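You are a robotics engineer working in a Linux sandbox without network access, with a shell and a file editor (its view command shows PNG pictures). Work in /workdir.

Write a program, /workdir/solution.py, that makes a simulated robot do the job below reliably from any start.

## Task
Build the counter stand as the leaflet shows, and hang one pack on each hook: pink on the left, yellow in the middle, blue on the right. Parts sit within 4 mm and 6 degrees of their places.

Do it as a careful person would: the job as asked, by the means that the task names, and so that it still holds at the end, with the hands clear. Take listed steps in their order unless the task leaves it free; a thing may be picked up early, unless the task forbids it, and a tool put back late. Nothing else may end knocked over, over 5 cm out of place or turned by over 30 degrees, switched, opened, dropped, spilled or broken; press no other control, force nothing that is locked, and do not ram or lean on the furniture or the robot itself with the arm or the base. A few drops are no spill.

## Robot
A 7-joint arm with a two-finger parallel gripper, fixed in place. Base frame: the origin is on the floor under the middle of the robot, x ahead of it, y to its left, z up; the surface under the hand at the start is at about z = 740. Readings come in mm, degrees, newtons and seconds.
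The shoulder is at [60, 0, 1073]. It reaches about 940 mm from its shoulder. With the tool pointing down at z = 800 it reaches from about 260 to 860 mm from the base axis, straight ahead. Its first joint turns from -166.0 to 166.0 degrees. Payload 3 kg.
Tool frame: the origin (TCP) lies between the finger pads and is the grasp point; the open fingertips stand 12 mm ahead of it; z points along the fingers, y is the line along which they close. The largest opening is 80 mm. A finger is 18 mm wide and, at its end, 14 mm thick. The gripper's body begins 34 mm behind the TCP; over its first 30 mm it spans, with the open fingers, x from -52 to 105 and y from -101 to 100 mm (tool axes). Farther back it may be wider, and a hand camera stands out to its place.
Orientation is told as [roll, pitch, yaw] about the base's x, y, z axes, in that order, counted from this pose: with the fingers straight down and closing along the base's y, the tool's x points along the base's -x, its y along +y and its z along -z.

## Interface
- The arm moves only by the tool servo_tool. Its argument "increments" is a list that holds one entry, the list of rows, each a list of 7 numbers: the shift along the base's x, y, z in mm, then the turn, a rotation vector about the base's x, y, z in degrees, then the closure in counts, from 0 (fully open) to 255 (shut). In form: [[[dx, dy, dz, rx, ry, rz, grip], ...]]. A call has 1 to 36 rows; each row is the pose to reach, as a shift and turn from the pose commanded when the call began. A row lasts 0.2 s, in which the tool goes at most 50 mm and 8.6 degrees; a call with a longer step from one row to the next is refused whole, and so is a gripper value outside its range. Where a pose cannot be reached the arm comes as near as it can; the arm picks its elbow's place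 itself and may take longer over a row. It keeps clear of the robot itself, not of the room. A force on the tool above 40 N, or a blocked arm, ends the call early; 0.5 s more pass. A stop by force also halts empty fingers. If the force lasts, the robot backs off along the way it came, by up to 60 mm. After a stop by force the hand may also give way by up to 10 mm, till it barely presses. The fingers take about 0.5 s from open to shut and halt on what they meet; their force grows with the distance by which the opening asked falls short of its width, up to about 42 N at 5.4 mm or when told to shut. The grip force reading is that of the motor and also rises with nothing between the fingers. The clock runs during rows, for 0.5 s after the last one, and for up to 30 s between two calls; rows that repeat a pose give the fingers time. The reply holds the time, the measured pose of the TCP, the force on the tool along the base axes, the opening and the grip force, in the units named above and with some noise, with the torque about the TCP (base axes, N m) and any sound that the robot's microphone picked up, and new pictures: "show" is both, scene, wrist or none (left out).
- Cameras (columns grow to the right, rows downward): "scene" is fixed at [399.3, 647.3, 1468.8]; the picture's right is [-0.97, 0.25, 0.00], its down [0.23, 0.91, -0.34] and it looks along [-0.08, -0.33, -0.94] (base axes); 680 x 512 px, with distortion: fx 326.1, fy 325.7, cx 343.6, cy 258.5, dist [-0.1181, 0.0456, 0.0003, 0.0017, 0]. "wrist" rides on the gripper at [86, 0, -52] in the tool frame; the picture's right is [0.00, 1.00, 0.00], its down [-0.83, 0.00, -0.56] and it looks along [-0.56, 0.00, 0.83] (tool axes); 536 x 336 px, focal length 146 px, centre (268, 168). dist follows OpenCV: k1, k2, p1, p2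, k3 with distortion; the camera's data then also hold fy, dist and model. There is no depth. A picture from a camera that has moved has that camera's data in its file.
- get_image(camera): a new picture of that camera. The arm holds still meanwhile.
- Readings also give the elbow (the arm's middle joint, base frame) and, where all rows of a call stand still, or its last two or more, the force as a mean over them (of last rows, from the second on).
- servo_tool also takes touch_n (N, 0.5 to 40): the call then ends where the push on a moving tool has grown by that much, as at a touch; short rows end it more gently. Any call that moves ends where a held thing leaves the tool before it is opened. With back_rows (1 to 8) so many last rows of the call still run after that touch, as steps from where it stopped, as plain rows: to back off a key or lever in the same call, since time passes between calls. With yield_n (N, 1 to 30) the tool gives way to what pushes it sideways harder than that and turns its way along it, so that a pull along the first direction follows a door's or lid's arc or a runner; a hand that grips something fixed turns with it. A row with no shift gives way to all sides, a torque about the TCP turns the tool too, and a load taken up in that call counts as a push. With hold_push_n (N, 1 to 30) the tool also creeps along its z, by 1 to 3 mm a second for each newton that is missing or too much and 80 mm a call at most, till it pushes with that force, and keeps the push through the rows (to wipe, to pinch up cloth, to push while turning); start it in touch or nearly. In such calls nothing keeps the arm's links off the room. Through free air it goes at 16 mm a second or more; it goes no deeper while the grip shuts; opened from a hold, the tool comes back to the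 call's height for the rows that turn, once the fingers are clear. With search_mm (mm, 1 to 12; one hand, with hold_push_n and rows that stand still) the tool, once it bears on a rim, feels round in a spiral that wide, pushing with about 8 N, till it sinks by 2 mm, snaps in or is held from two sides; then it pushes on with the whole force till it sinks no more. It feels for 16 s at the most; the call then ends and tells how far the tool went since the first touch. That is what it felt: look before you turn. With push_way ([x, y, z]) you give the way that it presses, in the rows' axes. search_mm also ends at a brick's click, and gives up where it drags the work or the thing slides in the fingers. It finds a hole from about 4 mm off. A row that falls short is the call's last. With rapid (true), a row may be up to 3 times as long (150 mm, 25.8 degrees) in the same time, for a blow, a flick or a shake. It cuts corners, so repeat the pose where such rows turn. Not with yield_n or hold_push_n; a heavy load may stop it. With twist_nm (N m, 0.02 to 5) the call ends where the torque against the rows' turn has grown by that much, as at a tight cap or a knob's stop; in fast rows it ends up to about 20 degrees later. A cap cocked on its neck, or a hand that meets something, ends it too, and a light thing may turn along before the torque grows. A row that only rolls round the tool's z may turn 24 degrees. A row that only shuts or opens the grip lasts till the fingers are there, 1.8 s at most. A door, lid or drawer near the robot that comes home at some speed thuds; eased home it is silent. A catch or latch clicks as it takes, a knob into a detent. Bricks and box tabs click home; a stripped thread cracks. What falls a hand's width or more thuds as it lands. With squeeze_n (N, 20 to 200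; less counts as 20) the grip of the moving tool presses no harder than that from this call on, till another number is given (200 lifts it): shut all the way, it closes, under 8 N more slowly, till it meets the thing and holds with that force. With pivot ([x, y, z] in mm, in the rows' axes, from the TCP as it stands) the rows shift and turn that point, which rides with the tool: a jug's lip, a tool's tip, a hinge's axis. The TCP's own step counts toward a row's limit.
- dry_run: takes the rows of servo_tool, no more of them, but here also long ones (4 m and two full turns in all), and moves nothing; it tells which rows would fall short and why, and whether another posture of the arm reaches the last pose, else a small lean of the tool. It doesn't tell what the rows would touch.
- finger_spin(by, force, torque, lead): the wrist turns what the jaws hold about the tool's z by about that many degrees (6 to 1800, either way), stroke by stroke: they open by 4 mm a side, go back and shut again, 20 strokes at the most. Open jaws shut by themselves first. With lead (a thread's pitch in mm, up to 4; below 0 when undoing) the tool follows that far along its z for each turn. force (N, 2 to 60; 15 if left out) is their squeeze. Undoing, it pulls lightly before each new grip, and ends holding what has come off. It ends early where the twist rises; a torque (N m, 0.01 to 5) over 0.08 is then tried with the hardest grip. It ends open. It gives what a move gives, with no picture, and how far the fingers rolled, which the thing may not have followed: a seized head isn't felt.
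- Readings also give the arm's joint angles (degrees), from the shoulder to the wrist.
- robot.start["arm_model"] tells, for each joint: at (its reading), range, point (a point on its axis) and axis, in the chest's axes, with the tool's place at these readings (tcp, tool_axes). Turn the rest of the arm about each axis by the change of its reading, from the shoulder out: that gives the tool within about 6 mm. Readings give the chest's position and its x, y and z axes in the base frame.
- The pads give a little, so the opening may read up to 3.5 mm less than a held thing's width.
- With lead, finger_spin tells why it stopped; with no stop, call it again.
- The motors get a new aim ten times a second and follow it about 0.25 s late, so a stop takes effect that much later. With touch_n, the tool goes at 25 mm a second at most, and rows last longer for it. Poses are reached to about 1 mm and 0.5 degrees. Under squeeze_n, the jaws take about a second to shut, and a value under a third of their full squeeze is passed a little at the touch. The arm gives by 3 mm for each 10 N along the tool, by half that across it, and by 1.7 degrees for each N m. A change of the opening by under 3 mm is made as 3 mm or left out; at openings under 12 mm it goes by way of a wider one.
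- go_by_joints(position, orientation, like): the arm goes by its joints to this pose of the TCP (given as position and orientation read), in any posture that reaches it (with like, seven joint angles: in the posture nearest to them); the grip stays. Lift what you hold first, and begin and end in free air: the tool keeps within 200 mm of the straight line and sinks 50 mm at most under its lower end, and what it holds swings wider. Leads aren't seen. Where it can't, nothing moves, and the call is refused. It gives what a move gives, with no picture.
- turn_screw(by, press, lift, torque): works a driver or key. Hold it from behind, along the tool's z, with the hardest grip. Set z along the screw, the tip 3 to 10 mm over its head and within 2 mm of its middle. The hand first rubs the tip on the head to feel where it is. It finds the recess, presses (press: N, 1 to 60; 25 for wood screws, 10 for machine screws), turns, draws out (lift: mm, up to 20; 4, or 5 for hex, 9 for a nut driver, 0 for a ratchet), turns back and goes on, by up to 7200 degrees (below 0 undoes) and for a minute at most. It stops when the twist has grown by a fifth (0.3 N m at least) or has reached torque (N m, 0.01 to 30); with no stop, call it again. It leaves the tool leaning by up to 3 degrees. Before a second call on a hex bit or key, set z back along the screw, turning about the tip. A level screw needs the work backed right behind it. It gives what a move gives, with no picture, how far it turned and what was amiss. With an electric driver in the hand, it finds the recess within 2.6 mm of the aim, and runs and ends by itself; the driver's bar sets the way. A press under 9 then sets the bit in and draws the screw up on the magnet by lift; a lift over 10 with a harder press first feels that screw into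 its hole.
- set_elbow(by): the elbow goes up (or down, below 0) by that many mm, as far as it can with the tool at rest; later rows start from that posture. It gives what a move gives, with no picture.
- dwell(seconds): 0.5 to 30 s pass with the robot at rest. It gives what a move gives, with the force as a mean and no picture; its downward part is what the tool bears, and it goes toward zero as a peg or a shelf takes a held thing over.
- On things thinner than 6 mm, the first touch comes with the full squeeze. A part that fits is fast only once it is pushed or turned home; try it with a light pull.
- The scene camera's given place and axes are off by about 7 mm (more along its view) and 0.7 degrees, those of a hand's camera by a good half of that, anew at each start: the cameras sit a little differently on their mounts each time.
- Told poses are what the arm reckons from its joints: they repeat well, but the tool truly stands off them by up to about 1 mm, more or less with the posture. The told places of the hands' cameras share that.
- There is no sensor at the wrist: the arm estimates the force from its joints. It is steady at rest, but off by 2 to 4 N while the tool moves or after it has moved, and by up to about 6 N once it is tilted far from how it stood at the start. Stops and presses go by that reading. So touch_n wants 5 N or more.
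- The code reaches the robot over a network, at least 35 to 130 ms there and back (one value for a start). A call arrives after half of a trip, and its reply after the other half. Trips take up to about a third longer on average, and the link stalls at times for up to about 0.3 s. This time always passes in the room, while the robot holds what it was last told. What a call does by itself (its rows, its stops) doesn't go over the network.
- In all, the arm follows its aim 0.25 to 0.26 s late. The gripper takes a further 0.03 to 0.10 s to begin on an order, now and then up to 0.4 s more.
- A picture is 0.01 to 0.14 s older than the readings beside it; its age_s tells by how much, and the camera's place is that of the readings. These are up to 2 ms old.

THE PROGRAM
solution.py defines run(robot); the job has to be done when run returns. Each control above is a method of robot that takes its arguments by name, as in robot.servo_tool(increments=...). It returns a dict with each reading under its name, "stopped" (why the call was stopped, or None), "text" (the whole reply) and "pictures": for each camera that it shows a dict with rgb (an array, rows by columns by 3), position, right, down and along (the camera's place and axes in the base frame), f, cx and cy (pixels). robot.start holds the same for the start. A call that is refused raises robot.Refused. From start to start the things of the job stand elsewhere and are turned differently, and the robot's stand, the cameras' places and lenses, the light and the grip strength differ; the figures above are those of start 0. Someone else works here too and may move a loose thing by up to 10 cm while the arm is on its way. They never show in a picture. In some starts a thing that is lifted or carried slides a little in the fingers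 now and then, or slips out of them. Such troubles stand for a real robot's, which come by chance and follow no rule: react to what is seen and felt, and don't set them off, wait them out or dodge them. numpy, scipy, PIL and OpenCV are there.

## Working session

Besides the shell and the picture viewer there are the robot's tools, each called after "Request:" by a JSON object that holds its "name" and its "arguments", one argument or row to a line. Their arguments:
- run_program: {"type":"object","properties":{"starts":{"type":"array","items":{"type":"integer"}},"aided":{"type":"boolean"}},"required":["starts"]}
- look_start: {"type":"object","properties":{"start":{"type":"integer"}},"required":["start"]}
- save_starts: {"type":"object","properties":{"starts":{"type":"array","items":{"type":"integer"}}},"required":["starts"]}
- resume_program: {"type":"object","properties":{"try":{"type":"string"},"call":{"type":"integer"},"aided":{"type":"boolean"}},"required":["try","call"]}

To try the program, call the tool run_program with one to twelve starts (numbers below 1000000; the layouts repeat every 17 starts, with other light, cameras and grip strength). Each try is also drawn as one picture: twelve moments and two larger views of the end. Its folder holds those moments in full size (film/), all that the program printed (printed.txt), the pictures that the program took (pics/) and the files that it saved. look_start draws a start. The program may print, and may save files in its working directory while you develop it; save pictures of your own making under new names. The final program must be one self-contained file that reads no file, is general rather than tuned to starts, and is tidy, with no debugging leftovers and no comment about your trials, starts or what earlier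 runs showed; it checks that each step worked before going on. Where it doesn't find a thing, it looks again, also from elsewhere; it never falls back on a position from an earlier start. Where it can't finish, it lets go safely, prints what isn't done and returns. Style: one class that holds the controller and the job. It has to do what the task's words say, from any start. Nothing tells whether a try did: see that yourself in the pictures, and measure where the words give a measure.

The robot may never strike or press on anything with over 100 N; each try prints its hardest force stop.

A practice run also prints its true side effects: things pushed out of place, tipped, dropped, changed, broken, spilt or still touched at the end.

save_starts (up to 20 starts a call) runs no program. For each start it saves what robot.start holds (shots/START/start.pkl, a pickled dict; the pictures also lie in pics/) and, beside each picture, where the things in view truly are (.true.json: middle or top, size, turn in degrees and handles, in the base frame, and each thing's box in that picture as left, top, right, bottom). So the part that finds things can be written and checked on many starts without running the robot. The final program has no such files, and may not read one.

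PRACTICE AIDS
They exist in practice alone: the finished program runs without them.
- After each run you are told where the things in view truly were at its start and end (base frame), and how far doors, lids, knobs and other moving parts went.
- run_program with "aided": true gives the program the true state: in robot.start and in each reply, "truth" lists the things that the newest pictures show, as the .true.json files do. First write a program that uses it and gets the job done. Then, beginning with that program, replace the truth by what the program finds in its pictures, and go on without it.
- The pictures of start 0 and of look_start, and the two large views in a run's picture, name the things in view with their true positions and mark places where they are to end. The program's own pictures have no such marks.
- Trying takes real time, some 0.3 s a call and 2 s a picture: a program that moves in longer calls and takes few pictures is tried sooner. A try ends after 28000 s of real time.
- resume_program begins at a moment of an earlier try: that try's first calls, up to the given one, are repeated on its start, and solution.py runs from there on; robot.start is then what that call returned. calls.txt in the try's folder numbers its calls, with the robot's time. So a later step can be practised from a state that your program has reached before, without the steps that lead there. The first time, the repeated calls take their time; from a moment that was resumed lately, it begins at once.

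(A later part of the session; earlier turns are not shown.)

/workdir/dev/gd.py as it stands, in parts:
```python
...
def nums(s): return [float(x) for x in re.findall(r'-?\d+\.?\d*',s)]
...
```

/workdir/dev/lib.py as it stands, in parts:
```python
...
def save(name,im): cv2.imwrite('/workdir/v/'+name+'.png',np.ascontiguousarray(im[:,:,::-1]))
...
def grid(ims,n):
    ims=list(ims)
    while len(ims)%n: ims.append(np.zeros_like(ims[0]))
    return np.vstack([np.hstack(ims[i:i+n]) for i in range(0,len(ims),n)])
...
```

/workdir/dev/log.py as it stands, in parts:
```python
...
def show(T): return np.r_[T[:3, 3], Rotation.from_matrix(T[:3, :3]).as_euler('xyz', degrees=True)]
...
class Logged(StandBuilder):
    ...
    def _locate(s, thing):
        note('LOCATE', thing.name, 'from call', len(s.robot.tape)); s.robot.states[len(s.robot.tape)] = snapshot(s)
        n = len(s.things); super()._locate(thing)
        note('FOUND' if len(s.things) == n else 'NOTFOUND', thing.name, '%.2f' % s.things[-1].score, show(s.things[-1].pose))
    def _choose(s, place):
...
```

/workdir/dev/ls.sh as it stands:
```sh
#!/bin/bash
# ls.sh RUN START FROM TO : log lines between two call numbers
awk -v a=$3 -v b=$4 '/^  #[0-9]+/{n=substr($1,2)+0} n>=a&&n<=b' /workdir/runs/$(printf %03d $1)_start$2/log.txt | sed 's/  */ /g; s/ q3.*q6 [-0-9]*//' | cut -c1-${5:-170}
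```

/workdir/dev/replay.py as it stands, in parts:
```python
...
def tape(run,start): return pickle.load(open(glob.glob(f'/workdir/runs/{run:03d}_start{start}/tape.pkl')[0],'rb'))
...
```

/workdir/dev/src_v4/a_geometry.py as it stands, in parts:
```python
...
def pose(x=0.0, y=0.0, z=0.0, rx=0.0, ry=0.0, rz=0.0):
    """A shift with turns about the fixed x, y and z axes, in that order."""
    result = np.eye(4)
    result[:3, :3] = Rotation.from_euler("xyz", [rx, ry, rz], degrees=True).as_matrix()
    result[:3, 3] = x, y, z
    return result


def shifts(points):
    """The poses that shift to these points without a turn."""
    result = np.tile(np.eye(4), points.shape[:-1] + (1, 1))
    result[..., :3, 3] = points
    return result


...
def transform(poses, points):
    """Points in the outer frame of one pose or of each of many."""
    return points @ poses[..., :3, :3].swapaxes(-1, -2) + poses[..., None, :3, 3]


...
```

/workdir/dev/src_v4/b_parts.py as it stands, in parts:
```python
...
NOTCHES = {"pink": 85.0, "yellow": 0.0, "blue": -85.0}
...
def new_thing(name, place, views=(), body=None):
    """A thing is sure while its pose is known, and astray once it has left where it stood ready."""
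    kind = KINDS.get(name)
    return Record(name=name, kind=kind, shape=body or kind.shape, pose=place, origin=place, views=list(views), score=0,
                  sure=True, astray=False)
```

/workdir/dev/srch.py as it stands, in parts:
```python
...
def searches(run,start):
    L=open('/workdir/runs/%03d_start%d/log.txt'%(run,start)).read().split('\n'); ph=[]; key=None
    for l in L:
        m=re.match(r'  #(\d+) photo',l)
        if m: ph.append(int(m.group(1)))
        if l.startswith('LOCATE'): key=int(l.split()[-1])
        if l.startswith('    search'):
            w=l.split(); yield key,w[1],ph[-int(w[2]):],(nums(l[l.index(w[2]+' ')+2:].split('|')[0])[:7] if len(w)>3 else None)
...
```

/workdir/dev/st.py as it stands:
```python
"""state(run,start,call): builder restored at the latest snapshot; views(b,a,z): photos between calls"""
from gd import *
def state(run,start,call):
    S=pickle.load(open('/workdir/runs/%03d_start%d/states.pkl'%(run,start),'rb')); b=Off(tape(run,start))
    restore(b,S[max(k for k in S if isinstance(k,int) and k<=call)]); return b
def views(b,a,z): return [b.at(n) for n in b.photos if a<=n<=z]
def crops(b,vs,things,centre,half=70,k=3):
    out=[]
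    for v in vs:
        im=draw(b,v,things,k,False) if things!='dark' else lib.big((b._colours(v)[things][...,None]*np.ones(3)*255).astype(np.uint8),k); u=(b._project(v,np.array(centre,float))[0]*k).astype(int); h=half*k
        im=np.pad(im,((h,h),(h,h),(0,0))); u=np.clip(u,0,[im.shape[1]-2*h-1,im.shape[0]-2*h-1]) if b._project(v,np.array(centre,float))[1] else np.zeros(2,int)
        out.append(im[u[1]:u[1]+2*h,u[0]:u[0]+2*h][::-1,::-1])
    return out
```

```bash
cd /workdir/dev; ./ls.sh 22 6 528 778 200 | grep -v 'photo\|set_elbow' | grep -v '^ #[5-6][0-9][0-9] .* move \|^ #7[0-5][0-9] .* move ' | cut -c1-210
```

```text
 #528 1231s feel [ -79.8 -238.4 104.5 0.1 -1. 2.1] F [1.5, 1.5, 0.7] op 7.4
PUT hook [-14.9 -85.1 245.1 0. 0. 0. ]
DROP hook [ -91.7 -237.9 234.6 8.1 89.3 10.2]
MISHAP the hook slipped out of the fingers
LOCATE hook from call 532
 search hook 3 0.70 [-60, -234, 6, -165, 89, -168] | truth-est [0.1 0.2 0.7] tilt 90 0.49 [270, 131, 37, 8, -16, 15] 
 search hook 4 0.65 [-60, -234, 7, -11, 89, -15] | truth-est [0.5 0.4 0.2] tilt 90 0.50 [-178, -248, 52, 117, -51, -48] 
 search hook 4 0.28 [317, 134, 115, -155, 30, 7] 0.25 [308, 91, 131, 109, 39, 44] 
 search hook 3 0.47 [-128, 637, 20, 43, 19, 21] 0.43 [-136, 617, 45, -111, -45, -58] 
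 search hook 4 0.35 [-300, 396, 48, -1, -15, 81] 0.34 [-313, 376, 30, -76, 84, -86] 
 search hook 3 0.54 [-288, 307, 19, -12, 2, -95] 0.49 [-288, 277, 15, -14, -2, -94] 
 search hook 4 0.37 [-293, 576, 20, 0, -6, 96] 0.36 [-293, 530, 22, -7, -11, 93] 
 search hook 4 0.37 [-293, 443, 66, 179, -71, -99] 0.35 [-302, 518, 17, 126, 4, 118] 
 search hook 3 0.69 [-66, -233, 5, 113, 81, 115] | truth-est [4.6 2.2 2.4] tilt 90 0.37 [-293, -220, 63, -88, -1, -121] 
 search hook 4 0.69 [-64, -234, 6, 178, 87, 173] | truth-est [2.9 0.4 1.2] tilt 90 0.15 [-15, -85, 245, 0, 0, 0] 
 search hook 3 0.62 [243, 134, 21, -1, -6, 29] 0.58 [221, 80, 54, 59, -51, -22] 
 search hook 4 0.62 [-63, -238, 6, 79, 89, 81] | truth-est [3.1 4.2 0.6] tilt 90 0.50 [154, 456, 62, -47, -12, -77] 
 search hook 4 0.60 [-63, -238, 6, 142, 88, 146] | truth-est [2.7 4.1 1.1] tilt 90 0.35 [282, 87, 158, 43, 62, 59] 
 search hook 3 0.54 [-63, -236, 6, 62, 88, 64] | truth-est [3.3 2.8 0.9] tilt 90 0.53 [-12, 159, 183, -10, 46, -167] 
 search hook 4 0.51 [-90, 606, 42, -75, -38, -116] 0.47 [-51, 620, 31, 53, -15, -12] 
 search hook 4 0.45 [-234, 487, 58, 71, -46, 28] 0.42 [-250, 448, 42, -49, -26, -68] 
 search hook 4 0.48 [-240, 639, 20, 96, 37, 95] 0.41 [-269, 623, 35, 132, -21, -168] 
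 search hook 4 0.52 [-296, 329, 23, 2, 7, -95] 0.46 [-290, 351, 37, -7, -26, -95] 
 search hook 4 0.43 [-260, 578, 60, 57, -37, -63] 0.42 [-275, 601, 50, -31, -29, -140] 
 search hook 4 0.48 [-302, 305, 16, -123, -6, 21] 0.35 [-346, 300, 17, -76, -6, -161] 
 search hook 4 0.42 [-301, 345, 20, -179, -1, -96] 0.40 [-304, 238, 35, -39, 25, 86] 
 search hook 3 0.51 [-227, 629, 32, -67, 30, 124] 0.42 [-191, 604, 62, 136, -70, -80] 
 search hook 4 0.43 [-290, 359, 13, 114, 56, -116] 0.36 [-295, 396, 33, 33, -5, 121] 
 search hook 4 0.39 [-300, 566, 19, -7, -3, 104] 0.38 [-278, 605, 48, -28, -33, -122] 
 search hook 4 0.35 [-271, 599, 78, -1, -42, -76] 0.30 [-273, 415, 54, 174, 3, 39] 
 search hook 4 0.37 [-308, 518, 47, -156, -59, 112] 0.30 [-328, 510, 32, 107, 0, 145] 
 #762 1776s move [-136.5 -530.6 218. -0.1 -20.1 29.8] F [3.4, 0.8, 2.2] op 0.0
 search hook 3 0.76 [-60, -234, 8, 24, 90, 20] | truth-est [ 0.2 0.6 -1.3] tilt 90 0.47 [-43, -248, 44, 84, -33, -38] 
FOUND hook 0.65 [ -59.8 -234.4 6.8 -10.8 89.1 -14.9]
 #765 1785s move [-170.2 -330.1 345.3 0. 0.3 0. ] F [0.7, 0.1, -0.4] op 0.0
 #768 1788s move [-149.7 -109.7 345.4 -0.2 -0.3 -40. ] F [1.4, 0.3, 0.6] op 0.0
 #771 1793s move [-130.3 129.5 344.8 -0.1 0.1 39.9] F [1.4, -0.3, 0.8] op 0.0
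 #774 1797s move [-143.6 303.8 345.7 3.4 23.7 12.9] F [2.4, 1.7, -0.4] op 0.0 out of reach, approached as far as the arm can: row 9 (row 9: the arm would meet the robot's body; short by 22.0 mm and 7.
MISHAP the arm was stopped on its way
 #775 1800s move [-148.3 371.4 345.2 -1.4 14.5 0.3] F [1.3, 1.9, 0.6] op 0.0 out of reach, approached as far as the arm can: row 7 (row 7: the arm would meet the robot's body; short by 10.0 mm and 8.0
MISHAP the arm was stopped on its way
 #776 1801s move [-148.4 371.4 345.3 -1.4 14.5 0.3] F [1.0, 1.8, 0.7] op 0.0 out of reach, approached as far as the arm can: row 1 (row 1: the arm would meet the robot's body; short by 9.0 mm and 7.0 
MISHAP the arm was stopped on its way
 #777 1802s move [-148.4 371.4 345.3 -1.4 14.5 0.3] F [1.1, 1.7, 0.7] op 0.0 out of reach, approached as far as the arm can: row 1 (row 1: the arm would meet the robot's body; short by 9.0 mm and 7.0 
MISHAP the arm was stopped on its way
 #778 1803s move [-148.4 371.4 345.3 -1.4 14.5 0.3] F [1.1, 1.7, 0.7] op 0.0 out of reach, approached as far as the arm can: row 1 (row 1: the arm would meet the robot's body; short by 9.0 mm and 7.0 
MISHAP the arm was stopped on its way
```

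```bash
cd /workdir/dev; grep -A0 '^  #77[1-6] ' /workdir/runs/022_start6/log.txt | cut -c1-330; ./py <<'E'
from st import *
t=tape(22,6)
for n in (768,771,772,774,775,776):
    r=t[n][2]
    print(n,t[n][0],r.get('joint angles'),r.get('elbow'),r.get('position'),r.get('orientation'))
print(t[776][2]['text'])
print(np.array(t[774][1]['increments'][0]).round())
b=state(22,6,700); print(b.arm.low,b.arm.high,show(inv(b.frame)@shifts(b.arm.points[1])))
E
grep -h '^  #' /workdir/runs/0[12]*/log.txt | grep -c "meet the robot"; grep -l "meet the robot" /workdir/runs/0[12]*/log.txt
```

```text
  #771 1793s move [-130.3  129.5  344.8   -0.1    0.1   39.9] F [1.4, -0.3, 0.8] op 0.0 q3 -123 q4 138 q6 76
  #772 1794s set_elbow [-130.   129.8  344.9   -0.1    0.1   39.8] F [3.1, -0.1, 0.0] op 0.0 q3 -124 q4 138 q6 74 out of reach, approached as far as the arm can: row 1
  #773 photo
  #774 1797s move [-143.6  303.8  345.7    3.4   23.7   12.9] F [2.4, 1.7, -0.4] op 0.0 q3 -103 q4 114 q6 105 out of reach, approached as far as the arm can: row 9 (row 9: the arm would meet the robot's body; short by 22.0 mm and 7.0 degrees)
--
  #775 1800s move [-148.3  371.4  345.2   -1.4   14.5    0.3] F [1.3, 1.9, 0.6] op 0.0 q3 -104 q4 117 q6 93 out of reach, approached as far as the arm can: row 7 (row 7: the arm would meet the robot's body; short by 10.0 mm and 8.0 degrees)
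--
  #776 1801s move [-148.4  371.4  345.3   -1.4   14.5    0.3] F [1.0, 1.8, 0.7] op 0.0 q3 -104 q4 117 q6 93 out of reach, approached as far as the arm can: row 1 (row 1: the arm would meet the robot's body; short by 9.0 mm and 7.0 degrees)
768 servo_tool [125.4, 39.2, -118.8, 132.5, 35.4, 72.3, -17.0] [21.1, 180.1, 1343.1] [496.0, 127.7, 1085.7] [-0.2, -0.3, 5.0]
771 servo_tool [160.6, 46.5, -123.2, 137.9, 38.6, 75.8, -69.0] [-103.9, 130.9, 1322.8] [340.6, 310.7, 1085.1] [-0.1, 0.1, 84.9]
772 set_elbow [162.8, 44.1, -124.5, 138.1, 36.5, 74.3, -67.1] [-98.1, 120.2, 1332.0] [340.6, 311.1, 1085.2] [-0.1, 0.1, 84.8]
774 servo_tool [151.6, 45.5, -102.9, 114.5, 38.8, 104.8, -22.3] [-88.9, 172.0, 1307.9] [208.0, 424.5, 1086.0] [3.4, 23.7, 57.9]
775 servo_tool [163.5, 40.7, -103.5, 116.7, 39.1, 92.7, 0.6] [-101.2, 130.8, 1325.0] [156.9, 469.0, 1085.5] [-1.4, 14.5, 45.3]
776 servo_tool [163.5, 40.7, -103.5, 116.7, 39.1, 92.7, 0.7] [-101.2, 130.8, 1325.0] [156.8, 468.9, 1085.6] [-1.4, 14.5, 45.3]
clock: 1800.6
position: [156.8, 468.9, 1085.6]
orientation: [-1.4, 14.5, 45.3]
ft_force: [1.0, 1.8, 0.7]
ft_torque: [-0.2, 0.16, -0.05]
opening: 0.0
finger_force: 30.6
joint angles: [163.5, 40.7, -103.5, 116.7, 39.1, 92.7, 0.7]
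elbow: [-101.2, 130.8, 1325.0]
out of reach, approached as far as the arm can: row 1 (row 1: the arm would meet the robot's body; short by 9.0 mm and 7.0 degrees)
joints allow a turn about the tool's z of: [0.0, -210.0]
chest position: [-0.1, -0.1, 1073.1]
chest axes: [[1.0, 0.0, 0.0], [0.0, 1.0, 0.0], [0.0, 0.0, 1.0]]
[[ -13.   11.    0.   -4.    2.   -4.  255.]
 [ -26.   23.    0.   -9.    4.   -7.  255.]
 [ -40.   34.    0.  -13.    7.  -11.  255.]
 [ -53.   45.    0.  -18.    9.  -15.  255.]
 [ -66.   57.    0.  -22.   11.  -18.  255.]
 [ -88.   75.    0.  -22.   11.  -21.  255.]
 [-110.   94.    0.  -22.   11.  -24.  255.]
 [-132.  113.    0.  -21.   11.  -27.  255.]
 [-149.  127.    0.  -16.    8.  -31.  255.]
 [-165.  142.    0.  -11.    5.  -34.  255.]
 [-182.  156.    0.   -5.    3.  -37.  255.]
 [-198.  170.    0.    0.    0.  -40.  255.]
 [-198.  170.    0.    0.    0.  -40.  255.]]
[-164.  -99. -100.   36. -164.    0. -209.] [164.  99. 100. 174. 164. 179. 119.] [-548.5  108.2  332.8    0.     0.   -45. ]
115
/workdir/runs/022_start6/log.txt
```

```bash
cd /workdir/dev; ./py <<'E'
from st import *
import glob
t=tape(22,6)
prev=0
for n in range(532,772):
    r=t[n][2]
    if 'joint angles' in r:
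        q=np.array(r['joint angles'])
        if abs(q[2])>60: print(n,t[n][0][:5],q.round().astype(int),np.round(r['elbow']).astype(int),np.round(r['position']).astype(int),np.round(r['orientation']).astype(int))
for f in sorted(glob.glob('/workdir/runs/0[12]*/log.txt')):
    q=[abs(int(x)) for x in re.findall(r' q3 (-?\d+)',open(f).read())]
    if q and max(q)>70: print(f.split('/')[-2],max(q),sum(x>70 for x in q),len(q))
E
```

```text
755 servo [110 -75 -63  78 -70 101 -27] [ 232 -252 1190] [ 701 -177 1220] [  0 -20  45]
756 servo [ 149  -63 -121   54  -50   84  118] [ 355  -94 1177] [832 -47 980] [   0    0 -105]
757 set_e [ 158  -55 -144   56  -30   77  113] [ 353  -68 1201] [832 -46 980] [   0    0 -105]
759 servo [ 126  -36 -124  110  -55   39   47] [ 245 -138 1303] [731 -38 959] [  0 -20 -15]
760 set_e [ 146  -25 -148  112  -33   30   35] [ 248  -73 1330] [732 -38 960] [  0 -20 -15]
762 servo [ 132  -60 -126   66  -26   70  -79] [ 309 -175 1191] [ 803 -161  958] [  0 -20  75]
763 set_e [ 152  -48 -163   67    8   67  -94] [ 325 -111 1228] [ 803 -160  958] [  0 -20  75]
765 servo [ 114  -11 -114  110  -11   66  -41] [ 167  -55 1377] [ 637  -43 1086] [ 0  0 45]
766 set_e [ 114  -11 -114  110  -11   66  -42] [ 166  -55 1377] [ 637  -43 1086] [ 0  0 45]
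768 servo [ 125   39 -119  132   35   72  -17] [  21  180 1343] [ 496  128 1086] [0 0 5]
769 set_e [ 156   22 -142  134   14   64    0] [  31   68 1391] [ 496  128 1086] [0 0 5]
771 servo [ 161   46 -123  138   39   76  -69] [-104  131 1323] [ 341  311 1085] [ 0  0 85]
014_start13 132 6 510
014_start5 76 1 505
014_start8 74 1 917
018_start10 75 2 2012
018_start3 88 1 315
018_start4 142 2 552
019_start13 134 58 4662
020_start2 100 3 323
020_start5 75 1 554
022_start6 163 127 614
022_start8 156 14 685
```

```bash
cd /workdir/dev; ./py <<'E'
from st import *
import glob,collections
t=tape(22,6); print(repr(t[774][2]['stopped']))
G=collections.defaultdict(list); S=collections.defaultdict(lambda:([],[]))
for f in sorted(glob.glob('/workdir/runs/01[6-9]*/log.txt')+glob.glob('/workdir/runs/02*/log.txt')):
    for l in open(f):
        if l.startswith('    gauge'):
            w=l.split(); e=nums(l[l.index('truth-est'):])[:3] if 'truth-est' in l else None
            G[w[1]].append((float(w[2]),norm(e) if e else -1))
        m=re.match(r'    search (\w+) ([4-6]) (\d\.\d+) (\[.*?\]) ?(\| truth-est \[(.*?)\])?',l)
        if m and m.group(1) not in('strip','header'):
            ok=m.group(6) and norm(nums(m.group(6)))<7
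            S[m.group(1) if m.group(1) not in NOTCHES else 'pack'][0 if ok else 1].append((float(m.group(3)),m.group(4)))
for n,v in G.items():
    v=np.array(v); print(n,len(v),np.percentile(v[:,0],[0,2,10,50,90]).round(2).tolist(),'bad',[(round(a,2),round(b)) for a,b in v.tolist() if b>4.5][:14])
np.set_printoptions(precision=2)
for n,(a,b) in S.items():
    print(n,'true',len(a),np.percentile([x[0] for x in a],[0,5,15,30,50]),'false',len(b),np.percentile([x[0] for x in b],[50,90,97,100]) if b else '')
    print('   ',[(s,p.replace(' ','')) for s,p in sorted(b,reverse=True)[:9]])
E
```

```text
None
upright 110 [0.23, 0.25, 0.55, 0.81, 0.87] bad [(0.24, 28), (0.27, 29), (0.25, 29), (0.23, 29), (0.26, 28), (0.27, 26), (0.36, 26), (0.44, 25), (0.41, 25), (0.36, 23), (0.54, 49)]
bar 105 [0.51, 0.51, 0.65, 0.86, 0.94] bad []
hook 656 [0.06, 0.6, 0.76, 0.87, 0.92] bad [(0.48, 10), (0.45, 17), (0.65, 15), (0.45, 25), (0.06, 20), (0.4, 11), (0.35, 34)]
blue 62 [0.29, 0.42, 0.52, 0.75, 0.86] bad [(0.43, 5), (0.74, 7), (0.69, 7), (0.68, 7)]
pink 67 [0.46, 0.66, 0.79, 0.87, 0.9] bad [(0.46, 16)]
yellow 65 [0.48, 0.51, 0.57, 0.71, 0.76] bad [(0.63, 6)]
header 112 [0.35, 0.4, 0.57, 0.78, 0.94] bad []
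strip 37 [0.41, 0.43, 0.48, 0.83, 0.91] bad []
bar true 53 [0.68 0.7  0.75 0.81 0.86] false 9 [0.18 0.24 0.26 0.26]
    [(0.26, '[1,61,236,-82,-29,75]'), (0.24, '[-49,-324,207,-95,39,-148]'), (0.23, '[-218,-510,262,-61,0,37]'), (0.23, '[-122,-219,210,-89,64,-127]'), (0.18, '[104,184,284,-137,-1,128]'), (0.17, '[-81,-317,193,-70,3,129]'), (0.15, '[-13,0,227,0,0,0]'), (0.15, '[-13,0,227,0,0,0]'), (0.08, '[-261,-356,314,-27,38,-46]')]
upright true 46 [0.37 0.5  0.63 0.67 0.72] false 74 [0.3  0.49 0.57 0.78]
    [(0.78, '[1,169,57,90,-1,0]'), (0.6, '[51,-188,312,-180,0,0]'), (0.57, '[24,-215,314,-180,0,0]'), (0.57, '[-166,57,254,-148,0,135]'), (0.56, '[-208,22,309,-180,2,70]'), (0.56, '[-208,16,21,0,0,68]'), (0.51, '[-216,9,21,-1,0,143]'), (0.49, '[26,253,300,177,-81,62]'), (0.49, '[-210,11,315,180,0,59]')]
hook true 270 [0.28 0.59 0.65 0.71 0.78] false 372 [0.46 0.6  0.65 0.8 ]
    [(0.8, '[-18,32,26,-77,-12,141]'), (0.75, '[235,-285,14,-11,45,-90]'), (0.73, '[4,12,37,102,27,16]'), (0.73, '[-178,-90,9,-99,34,-96]'), (0.72, '[-261,44,13,-175,67,145]'), (0.71, '[-95,-367,63,24,-33,45]'), (0.69, '[233,-285,21,151,-29,169]'), (0.69, '[-261,44,10,-164,68,154]'), (0.68, '[-180,-159,15,-84,42,-84]')]
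pack true 117 [0.21 0.46 0.73 0.93 0.96] false 4 [0.39 0.61 0.64 0.65]
    [(0.65, '[-39,87,3,-3,14,-179]'), (0.5, '[-61,-86,1,0,-3,1]'), (0.27, '[-90,-98,176,2,-16,92]'), (0.1, '[-45,-2,21,0,-2,1]')]
```

```bash
cd /workdir/dev; cat srch.py; ./py <<'E'
from st import *
import glob,collections
for f in sorted(glob.glob('/workdir/runs/01[6-9]*/log.txt')+glob.glob('/workdir/runs/02*/log.txt')):
    S=[]
    for l in open(f):
        if l.startswith('LOCATE'): S=[]; c=l.split()[-1]
        if l.startswith('    search'): S.append(l)
        if l.startswith(('FOUND','NOTFOUND')):
            w=l.split(); p=nums(l[l.index('['):])
            m=[x for x in S if x.split()[3]==w[2] and norm(np.subtract(nums(x[x.index('['):x.index(']')])[:3],p[:3]))<2]
            e=nums(m[0][m[0].index('truth-est'):])[:4] if m and 'truth-est' in m[0] else None
            if w[1] in('strip','header') and w[0]=='FOUND': continue
            if w[0]=='NOTFOUND' or e is None or norm(e[:3])>3 or len(S)>6:
                print(f.split('/')[-2].replace('start',''),c,w[0][:3],w[1],w[2],np.round(p).astype(int).tolist() if w[0]=='FOUND' else '',e,len(S))
E
```

```text
"""re-runs every logged search of some runs offline"""
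from st import *
import warnings; warnings.simplefilter('ignore')
def searches(run,start):
    L=open('/workdir/runs/%03d_start%d/log.txt'%(run,start)).read().split('\n'); ph=[]; key=None
    for l in L:
        m=re.match(r'  #(\d+) photo',l)
        if m: ph.append(int(m.group(1)))
        if l.startswith('LOCATE'): key=int(l.split()[-1])
        if l.startswith('    search'):
            w=l.split(); yield key,w[1],ph[-int(w[2]):],(nums(l[l.index(w[2]+' ')+2:].split('|')[0])[:7] if len(w)>3 else None)
def truth_of(b,n,th):
    c=transform(b.frame@th.pose,th.shape.middle[None])[0]
    T=sorted(b.t[n][2].get('truth',[]),key=lambda t:norm(t['centre']-c))[:1]
    return ' '.join('| err %s tilt %s'%((t['centre']-c)@b.frame[:3,:3],t['tilt']) for t in T if norm(t['centre']-c)<60)
if __name__=='__main__':
  only=[a for a in sys.argv[1:] if ':' not in a]
  for a in sys.argv[1:]:
    if ':' not in a: continue
    run,start=map(int,a.split(':')); prev=None
    for key,name,ph,old in searches(run,start):
        if only and name not in only or len(ph)<4 and 'far' not in only: prev=old; continue
        b=state(run,start,key); vs=[b.at(n) for n in ph]; t=time.time()
        lost=next(x for x in b.things if not x.sure and x.name==name)
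        f=b._find_fallen(name,vs,pose(*prev[1:]) if len(ph)==4 and prev else lost.pose,[b._goal(p) for p in b._open() if p.name==name]); prev=old
        print(a,ph[0],name,'old',old and '%.2f %s'%(old[0],[int(x) for x in old[1:]]),'new',*['%.2f %s %s'%(x.score,show(x.pose).round().astype(int).tolist(),truth_of(b,ph[-1],x)) for x in f[:1]],'2nd %.2f'%f[1].score if len(f)>1 else '','%.0fs'%(time.time()-t),flush=True)
016_15 489 FOU hook 0.60 [-173, -158, 8, -90, -4, -103] [0.4, -1.1, 0.5, 90.0] 23
016_15 719 FOU hook 0.61 [-174, -166, 9, -92, -5, -99] [1.3, -1.1, -0.3, 90.0] 29Traceback (most recent call last):
  File "<stdin>", line 10, in <module>
IndexError: list index out of range
```

```bash
cd /workdir/dev; cat > founds.py <<'E'
from st import *
import glob,collections
for f in sorted(sum([glob.glob('/workdir/runs/%s*/log.txt'%a) for a in sys.argv[1:]],[])):
    S=[]
    for l in open(f):
        if l.startswith('LOCATE'): S=[]; c=l.split()[-1]
        if l.startswith('    search') and '[' in l: S.append(l)
        if l.startswith(('FOUND','NOTFOUND')):
            w=l.split(); p=nums(l[l.index('['):])
            m=[x for x in S if x.split()[3]==w[2] and norm(np.subtract(nums(x[x.index('['):x.index(']')])[:3],p[:3]))<2]
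            e=nums(m[0][m[0].index('truth-est'):])[:4] if m and 'truth-est' in m[0] else None
            if w[1] in('strip','header') and w[0]=='FOUND': continue
            if w[0]=='NOTFOUND' or e is None or norm(e[:3])>3 or len(S)>6:
                print(f.split('/')[-2].replace('start',''),c,w[0][:3],w[1],w[2],np.round(p).astype(int).tolist() if w[0]=='FOUND' else '',e,len(S))
E
python3 founds.py 016 017 018 019 02
```

```text
016_15 489 FOU hook 0.60 [-173, -158, 8, -90, -4, -103] [0.4, -1.1, 0.5, 90.0] 23
016_15 719 FOU hook 0.61 [-174, -166, 9, -92, -5, -99] [1.3, -1.1, -0.3, 90.0] 29
016_15 1062 NOT hook 1.16  None 3
016_15 1101 NOT hook 1.16  None 28
016_15 1382 FOU hook 0.60 [-41, -163, 45, 80, 82, 108] [-0.2, -1.4, 1.2, 88.0] 41
016_15 1741 FOU hook 0.50 [-3, -221, 41, 12, -25, -4] [-9.1, -5.9, 9.5, 3.0] 29
016_5 367 FOU bar 0.70 [-172, 62, 30, -41, 78, -13] [1.9, -2.1, 1.2, 74.0] 2
018_10 42 FOU upright 0.64 [50, -188, 0, 0, 0, -2] [-0.5, 0.5, -0.8, 0.0] 17
018_10 459 FOU pink 0.65 [-39, 87, 3, -3, 14, -179] [-1.5, -0.8, 18.7, 1.0] 2
018_10 473 NOT yellow 0.65  None 9
018_10 536 NOT blue 0.65  None 10
018_10 624 FOU blue 0.63 [-63, -87, 20, 0, -2, 0] [0.1, 0.1, -1.7, 2.0] 13
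018_11 121 FOU upright 0.61 [10, -166, 14, -4, 0, 0] [-0.5, 0.1, 0.5, 4.0] 19
018_12 306 FOU blue 0.55 [-171, -232, 8, 1, 9, -179] [2.0, 1.5, -1.2, 11.0] 11
018_12 399 FOU blue 0.64 [-170, -230, 9, 0, -9, 1] [1.5, -0.0, -1.4, 11.0] 10
018_4 47 FOU upright 0.61 [65, -250, 8, 0, 0, 0] [-0.4, 0.9, -0.7, 0.0] 14
018_4 215 FOU upright 0.69 [35, -176, 9, -90, -1, -113] [0.0, 0.3, 0.6, 90.0] 10
018_4 348 NOT upright 0.61  None 17
018_4 480 NOT upright 0.61  None 18
018_4 634 NOT upright 0.61  None 17
018_4 773 NOT upright 0.61  None 19
019_13 537 FOU hook 0.44 [180, 106, 22, -56, 64, 168] None 26
019_13 1169 FOU hook 0.89 [-208, 12, 10, -130, 88, 80] [0.2, 0.3, -3.5, 90.0] 2
019_13 1241 FOU hook 0.65 [88, -142, 8, 91, -1, 132] [0.2, -0.0, 0.4, 90.0] 21
019_13 5672 NOT hook 0.76  None 31
019_13 6089 NOT hook 0.79  None 19
019_13 6244 NOT hook 0.79  None 25
019_15 868 NOT bar 1.01  None 10
019_15 1228 NOT bar 0.76  None 9
019_15 1287 NOT bar 0.76  None 9
019_15 1345 NOT bar 0.76  None 11
019_15 1415 NOT bar 0.76  None 9
019_15 1473 NOT bar 0.76  None 9
019_15 1534 NOT bar 0.76  None 10
019_7 345 FOU hook 0.62 [-159, -375, 15, -122, 90, -117] [0.4, -0.2, -0.6, 90.0] 29
019_7 603 FOU hook 0.62 [-159, -396, 16, 90, 0, 97] [0.4, -0.1, 0.5, 90.0] 39
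020_0 219 NOT hook 0.00  None 29
020_0 719 FOU hook 0.73 [-159, -249, 16, -91, -1, -98] [1.0, 0.3, 0.2, 90.0] 9
020_16 271 FOU hook 0.61 [-15, -184, 7, -71, 90, 107] [-0.6, -0.0, -1.1, 90.0] 12
020_16 462 NOT hook 0.61  None 28
020_16 965 FOU hook 0.69 [-33, -182, 7, -19, 90, 172] [-0.6, -0.5, -0.9, 90.0] 19
020_9 313 FOU hook 0.66 [-190, -11, 6, 172, 89, 172] [-0.0, 0.3, 0.6, 90.0] 27
022_10 382 FOU hook 0.65 [-266, -20, 17, 0, 0, 4] [-0.3, 0.3, -0.7, 0.0] 33
022_16 107 FOU upright 0.49 [-210, 12, 315, 180, 0, 59] [-0.2, -0.4, -31.8, 0.0] 16
022_16 329 NOT upright 0.69  None 13
022_16 631 NOT upright 0.97  None 13
022_16 738 FOU upright 0.50 [0, -144, 57, -90, 0, 0] [-0.2, -1.0, 0.4, 90.0] 16
022_6 377 FOU hook 0.71 [-63, -238, 7, 8, 89, 10] [0.5, 0.6, -0.0, 90.0] 16
022_6 532 FOU hook 0.65 [-60, -234, 7, -11, 89, -15] [0.5, 0.4, 0.2, 90.0] 27
022_8 117 FOU hook 0.60 [-262, 44, 12, -176, 65, 144] [-24.1, -14.9, -33.2, 90.0] 26
022_8 357 FOU hook 0.72 [-261, 44, 13, -175, 67, 145] [-24.0, -15.6, -34.4, 90.0] 22
022_8 705 NOT hook 0.78  None 28
022_8 956 FOU hook 0.75 [29, 4, 21, -91, 0, -180] [-0.1, -0.8, 1.3, 90.0] 9
```

```bash
cd /workdir/dev; ./py <<'E'
from srch import *
L=[x for x in searches(22,8) if x[0] in(117,357) and x[3] and abs(x[3][1]+258)<25 and abs(x[3][2]-40)<40]
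for x in L: print(x)
key,name,ph,old=[x for x in L if len(x[2])==4][0]
b=state(22,8,key); vs=[b.at(n) for n in ph]
t=new_thing('hook',pose(*old[1:]))
T=sorted(b.t[ph[-1]][2]['truth'],key=lambda x:norm(transform(inv(b.frame),np.array([x['centre']]))[0]-(-262,44,12)))[0]; print({k:v for k,v in T.items()},transform(inv(b.frame),np.array([T['centre']])))
lib.save('a',lib.grid(crops(b,vs,[t],(-270,40,15),50,3)+crops(b,vs,[],(-270,40,15),50,3),4))
E
```

```text
(117, 'hook', [118, 120, 123], [0.5, -262.0, 44.0, 10.0, -174.0, 59.0, 145.0])
(117, 'hook', [125, 127, 129, 131], [0.56, -261.0, 43.0, 15.0, 172.0, 57.0, 134.0])
(117, 'hook', [153, 155, 157, 159], [0.63, -279.0, 74.0, 23.0, 61.0, -13.0, 143.0])
(117, 'hook', [161, 163, 165, 167], [0.59, -259.0, 41.0, 19.0, 176.0, 64.0, -44.0])
(117, 'hook', [169, 172, 174], [0.62, -264.0, 53.0, 15.0, 90.0, -19.0, 55.0])
(117, 'hook', [176, 178, 181, 183], [0.53, -260.0, 39.0, 15.0, -159.0, 67.0, -22.0])
(117, 'hook', [185, 187, 189, 191], [0.59, -260.0, 41.0, 17.0, -165.0, 66.0, -24.0])
(117, 'hook', [193, 195, 198], [0.57, -258.0, 39.0, 25.0, -142.0, 79.0, 2.0])
(117, 'hook', [291, 293, 295, 297], [0.64, -263.0, 42.0, 8.0, 91.0, -19.0, 53.0])
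(117, 'hook', [299, 302, 304, 306], [0.6, -262.0, 44.0, 12.0, -176.0, 65.0, 144.0])
(357, 'hook', [358, 360, 362], [0.59, -263.0, 42.0, 9.0, -170.0, 62.0, 151.0])
(357, 'hook', [364, 366, 368, 370], [0.6, -262.0, 44.0, 10.0, 180.0, 70.0, 138.0])
(357, 'hook', [372, 374, 376, 378], [0.6, -261.0, 39.0, 14.0, -139.0, 76.0, -2.0])
(357, 'hook', [380, 382, 386], [0.6, -262.0, 50.0, 14.0, 98.0, -16.0, 43.0])
(357, 'hook', [388, 390, 392, 394], [0.69, -261.0, 44.0, 10.0, -164.0, 68.0, 154.0])
(357, 'hook', [396, 398, 401], [0.6, -263.0, 43.0, 12.0, -175.0, 65.0, 149.0])
(357, 'hook', [410, 412, 414, 416], [0.54, -261.0, 39.0, 14.0, -136.0, 77.0, 6.0])
(357, 'hook', [459, 461, 463, 465], [0.61, -262.0, 45.0, 9.0, -173.0, 68.0, 148.0])
(357, 'hook', [483, 485, 487, 489], [0.58, -262.0, 42.0, 9.0, 90.0, -12.0, 52.0])
(357, 'hook', [492, 494, 496, 498], [0.63, -262.0, 43.0, 9.0, 89.0, -14.0, 55.0])
(357, 'hook', [517, 519, 521, 523], [0.63, -263.0, 42.0, 10.0, -89.0, 25.0, -126.0])
(357, 'hook', [525, 527, 529, 531], [0.72, -261.0, 44.0, 13.0, -175.0, 67.0, 145.0])
{'name': 'display hook', 'centre': [242.0, 203.0, 743.0], 'size': [18.0, 69.0, 37.0], 'yaw': 97.0, 'tilt': 90, 'foot_top_z': [723.0, 762.0]} [[-276.4   22.5    2.7]]
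```

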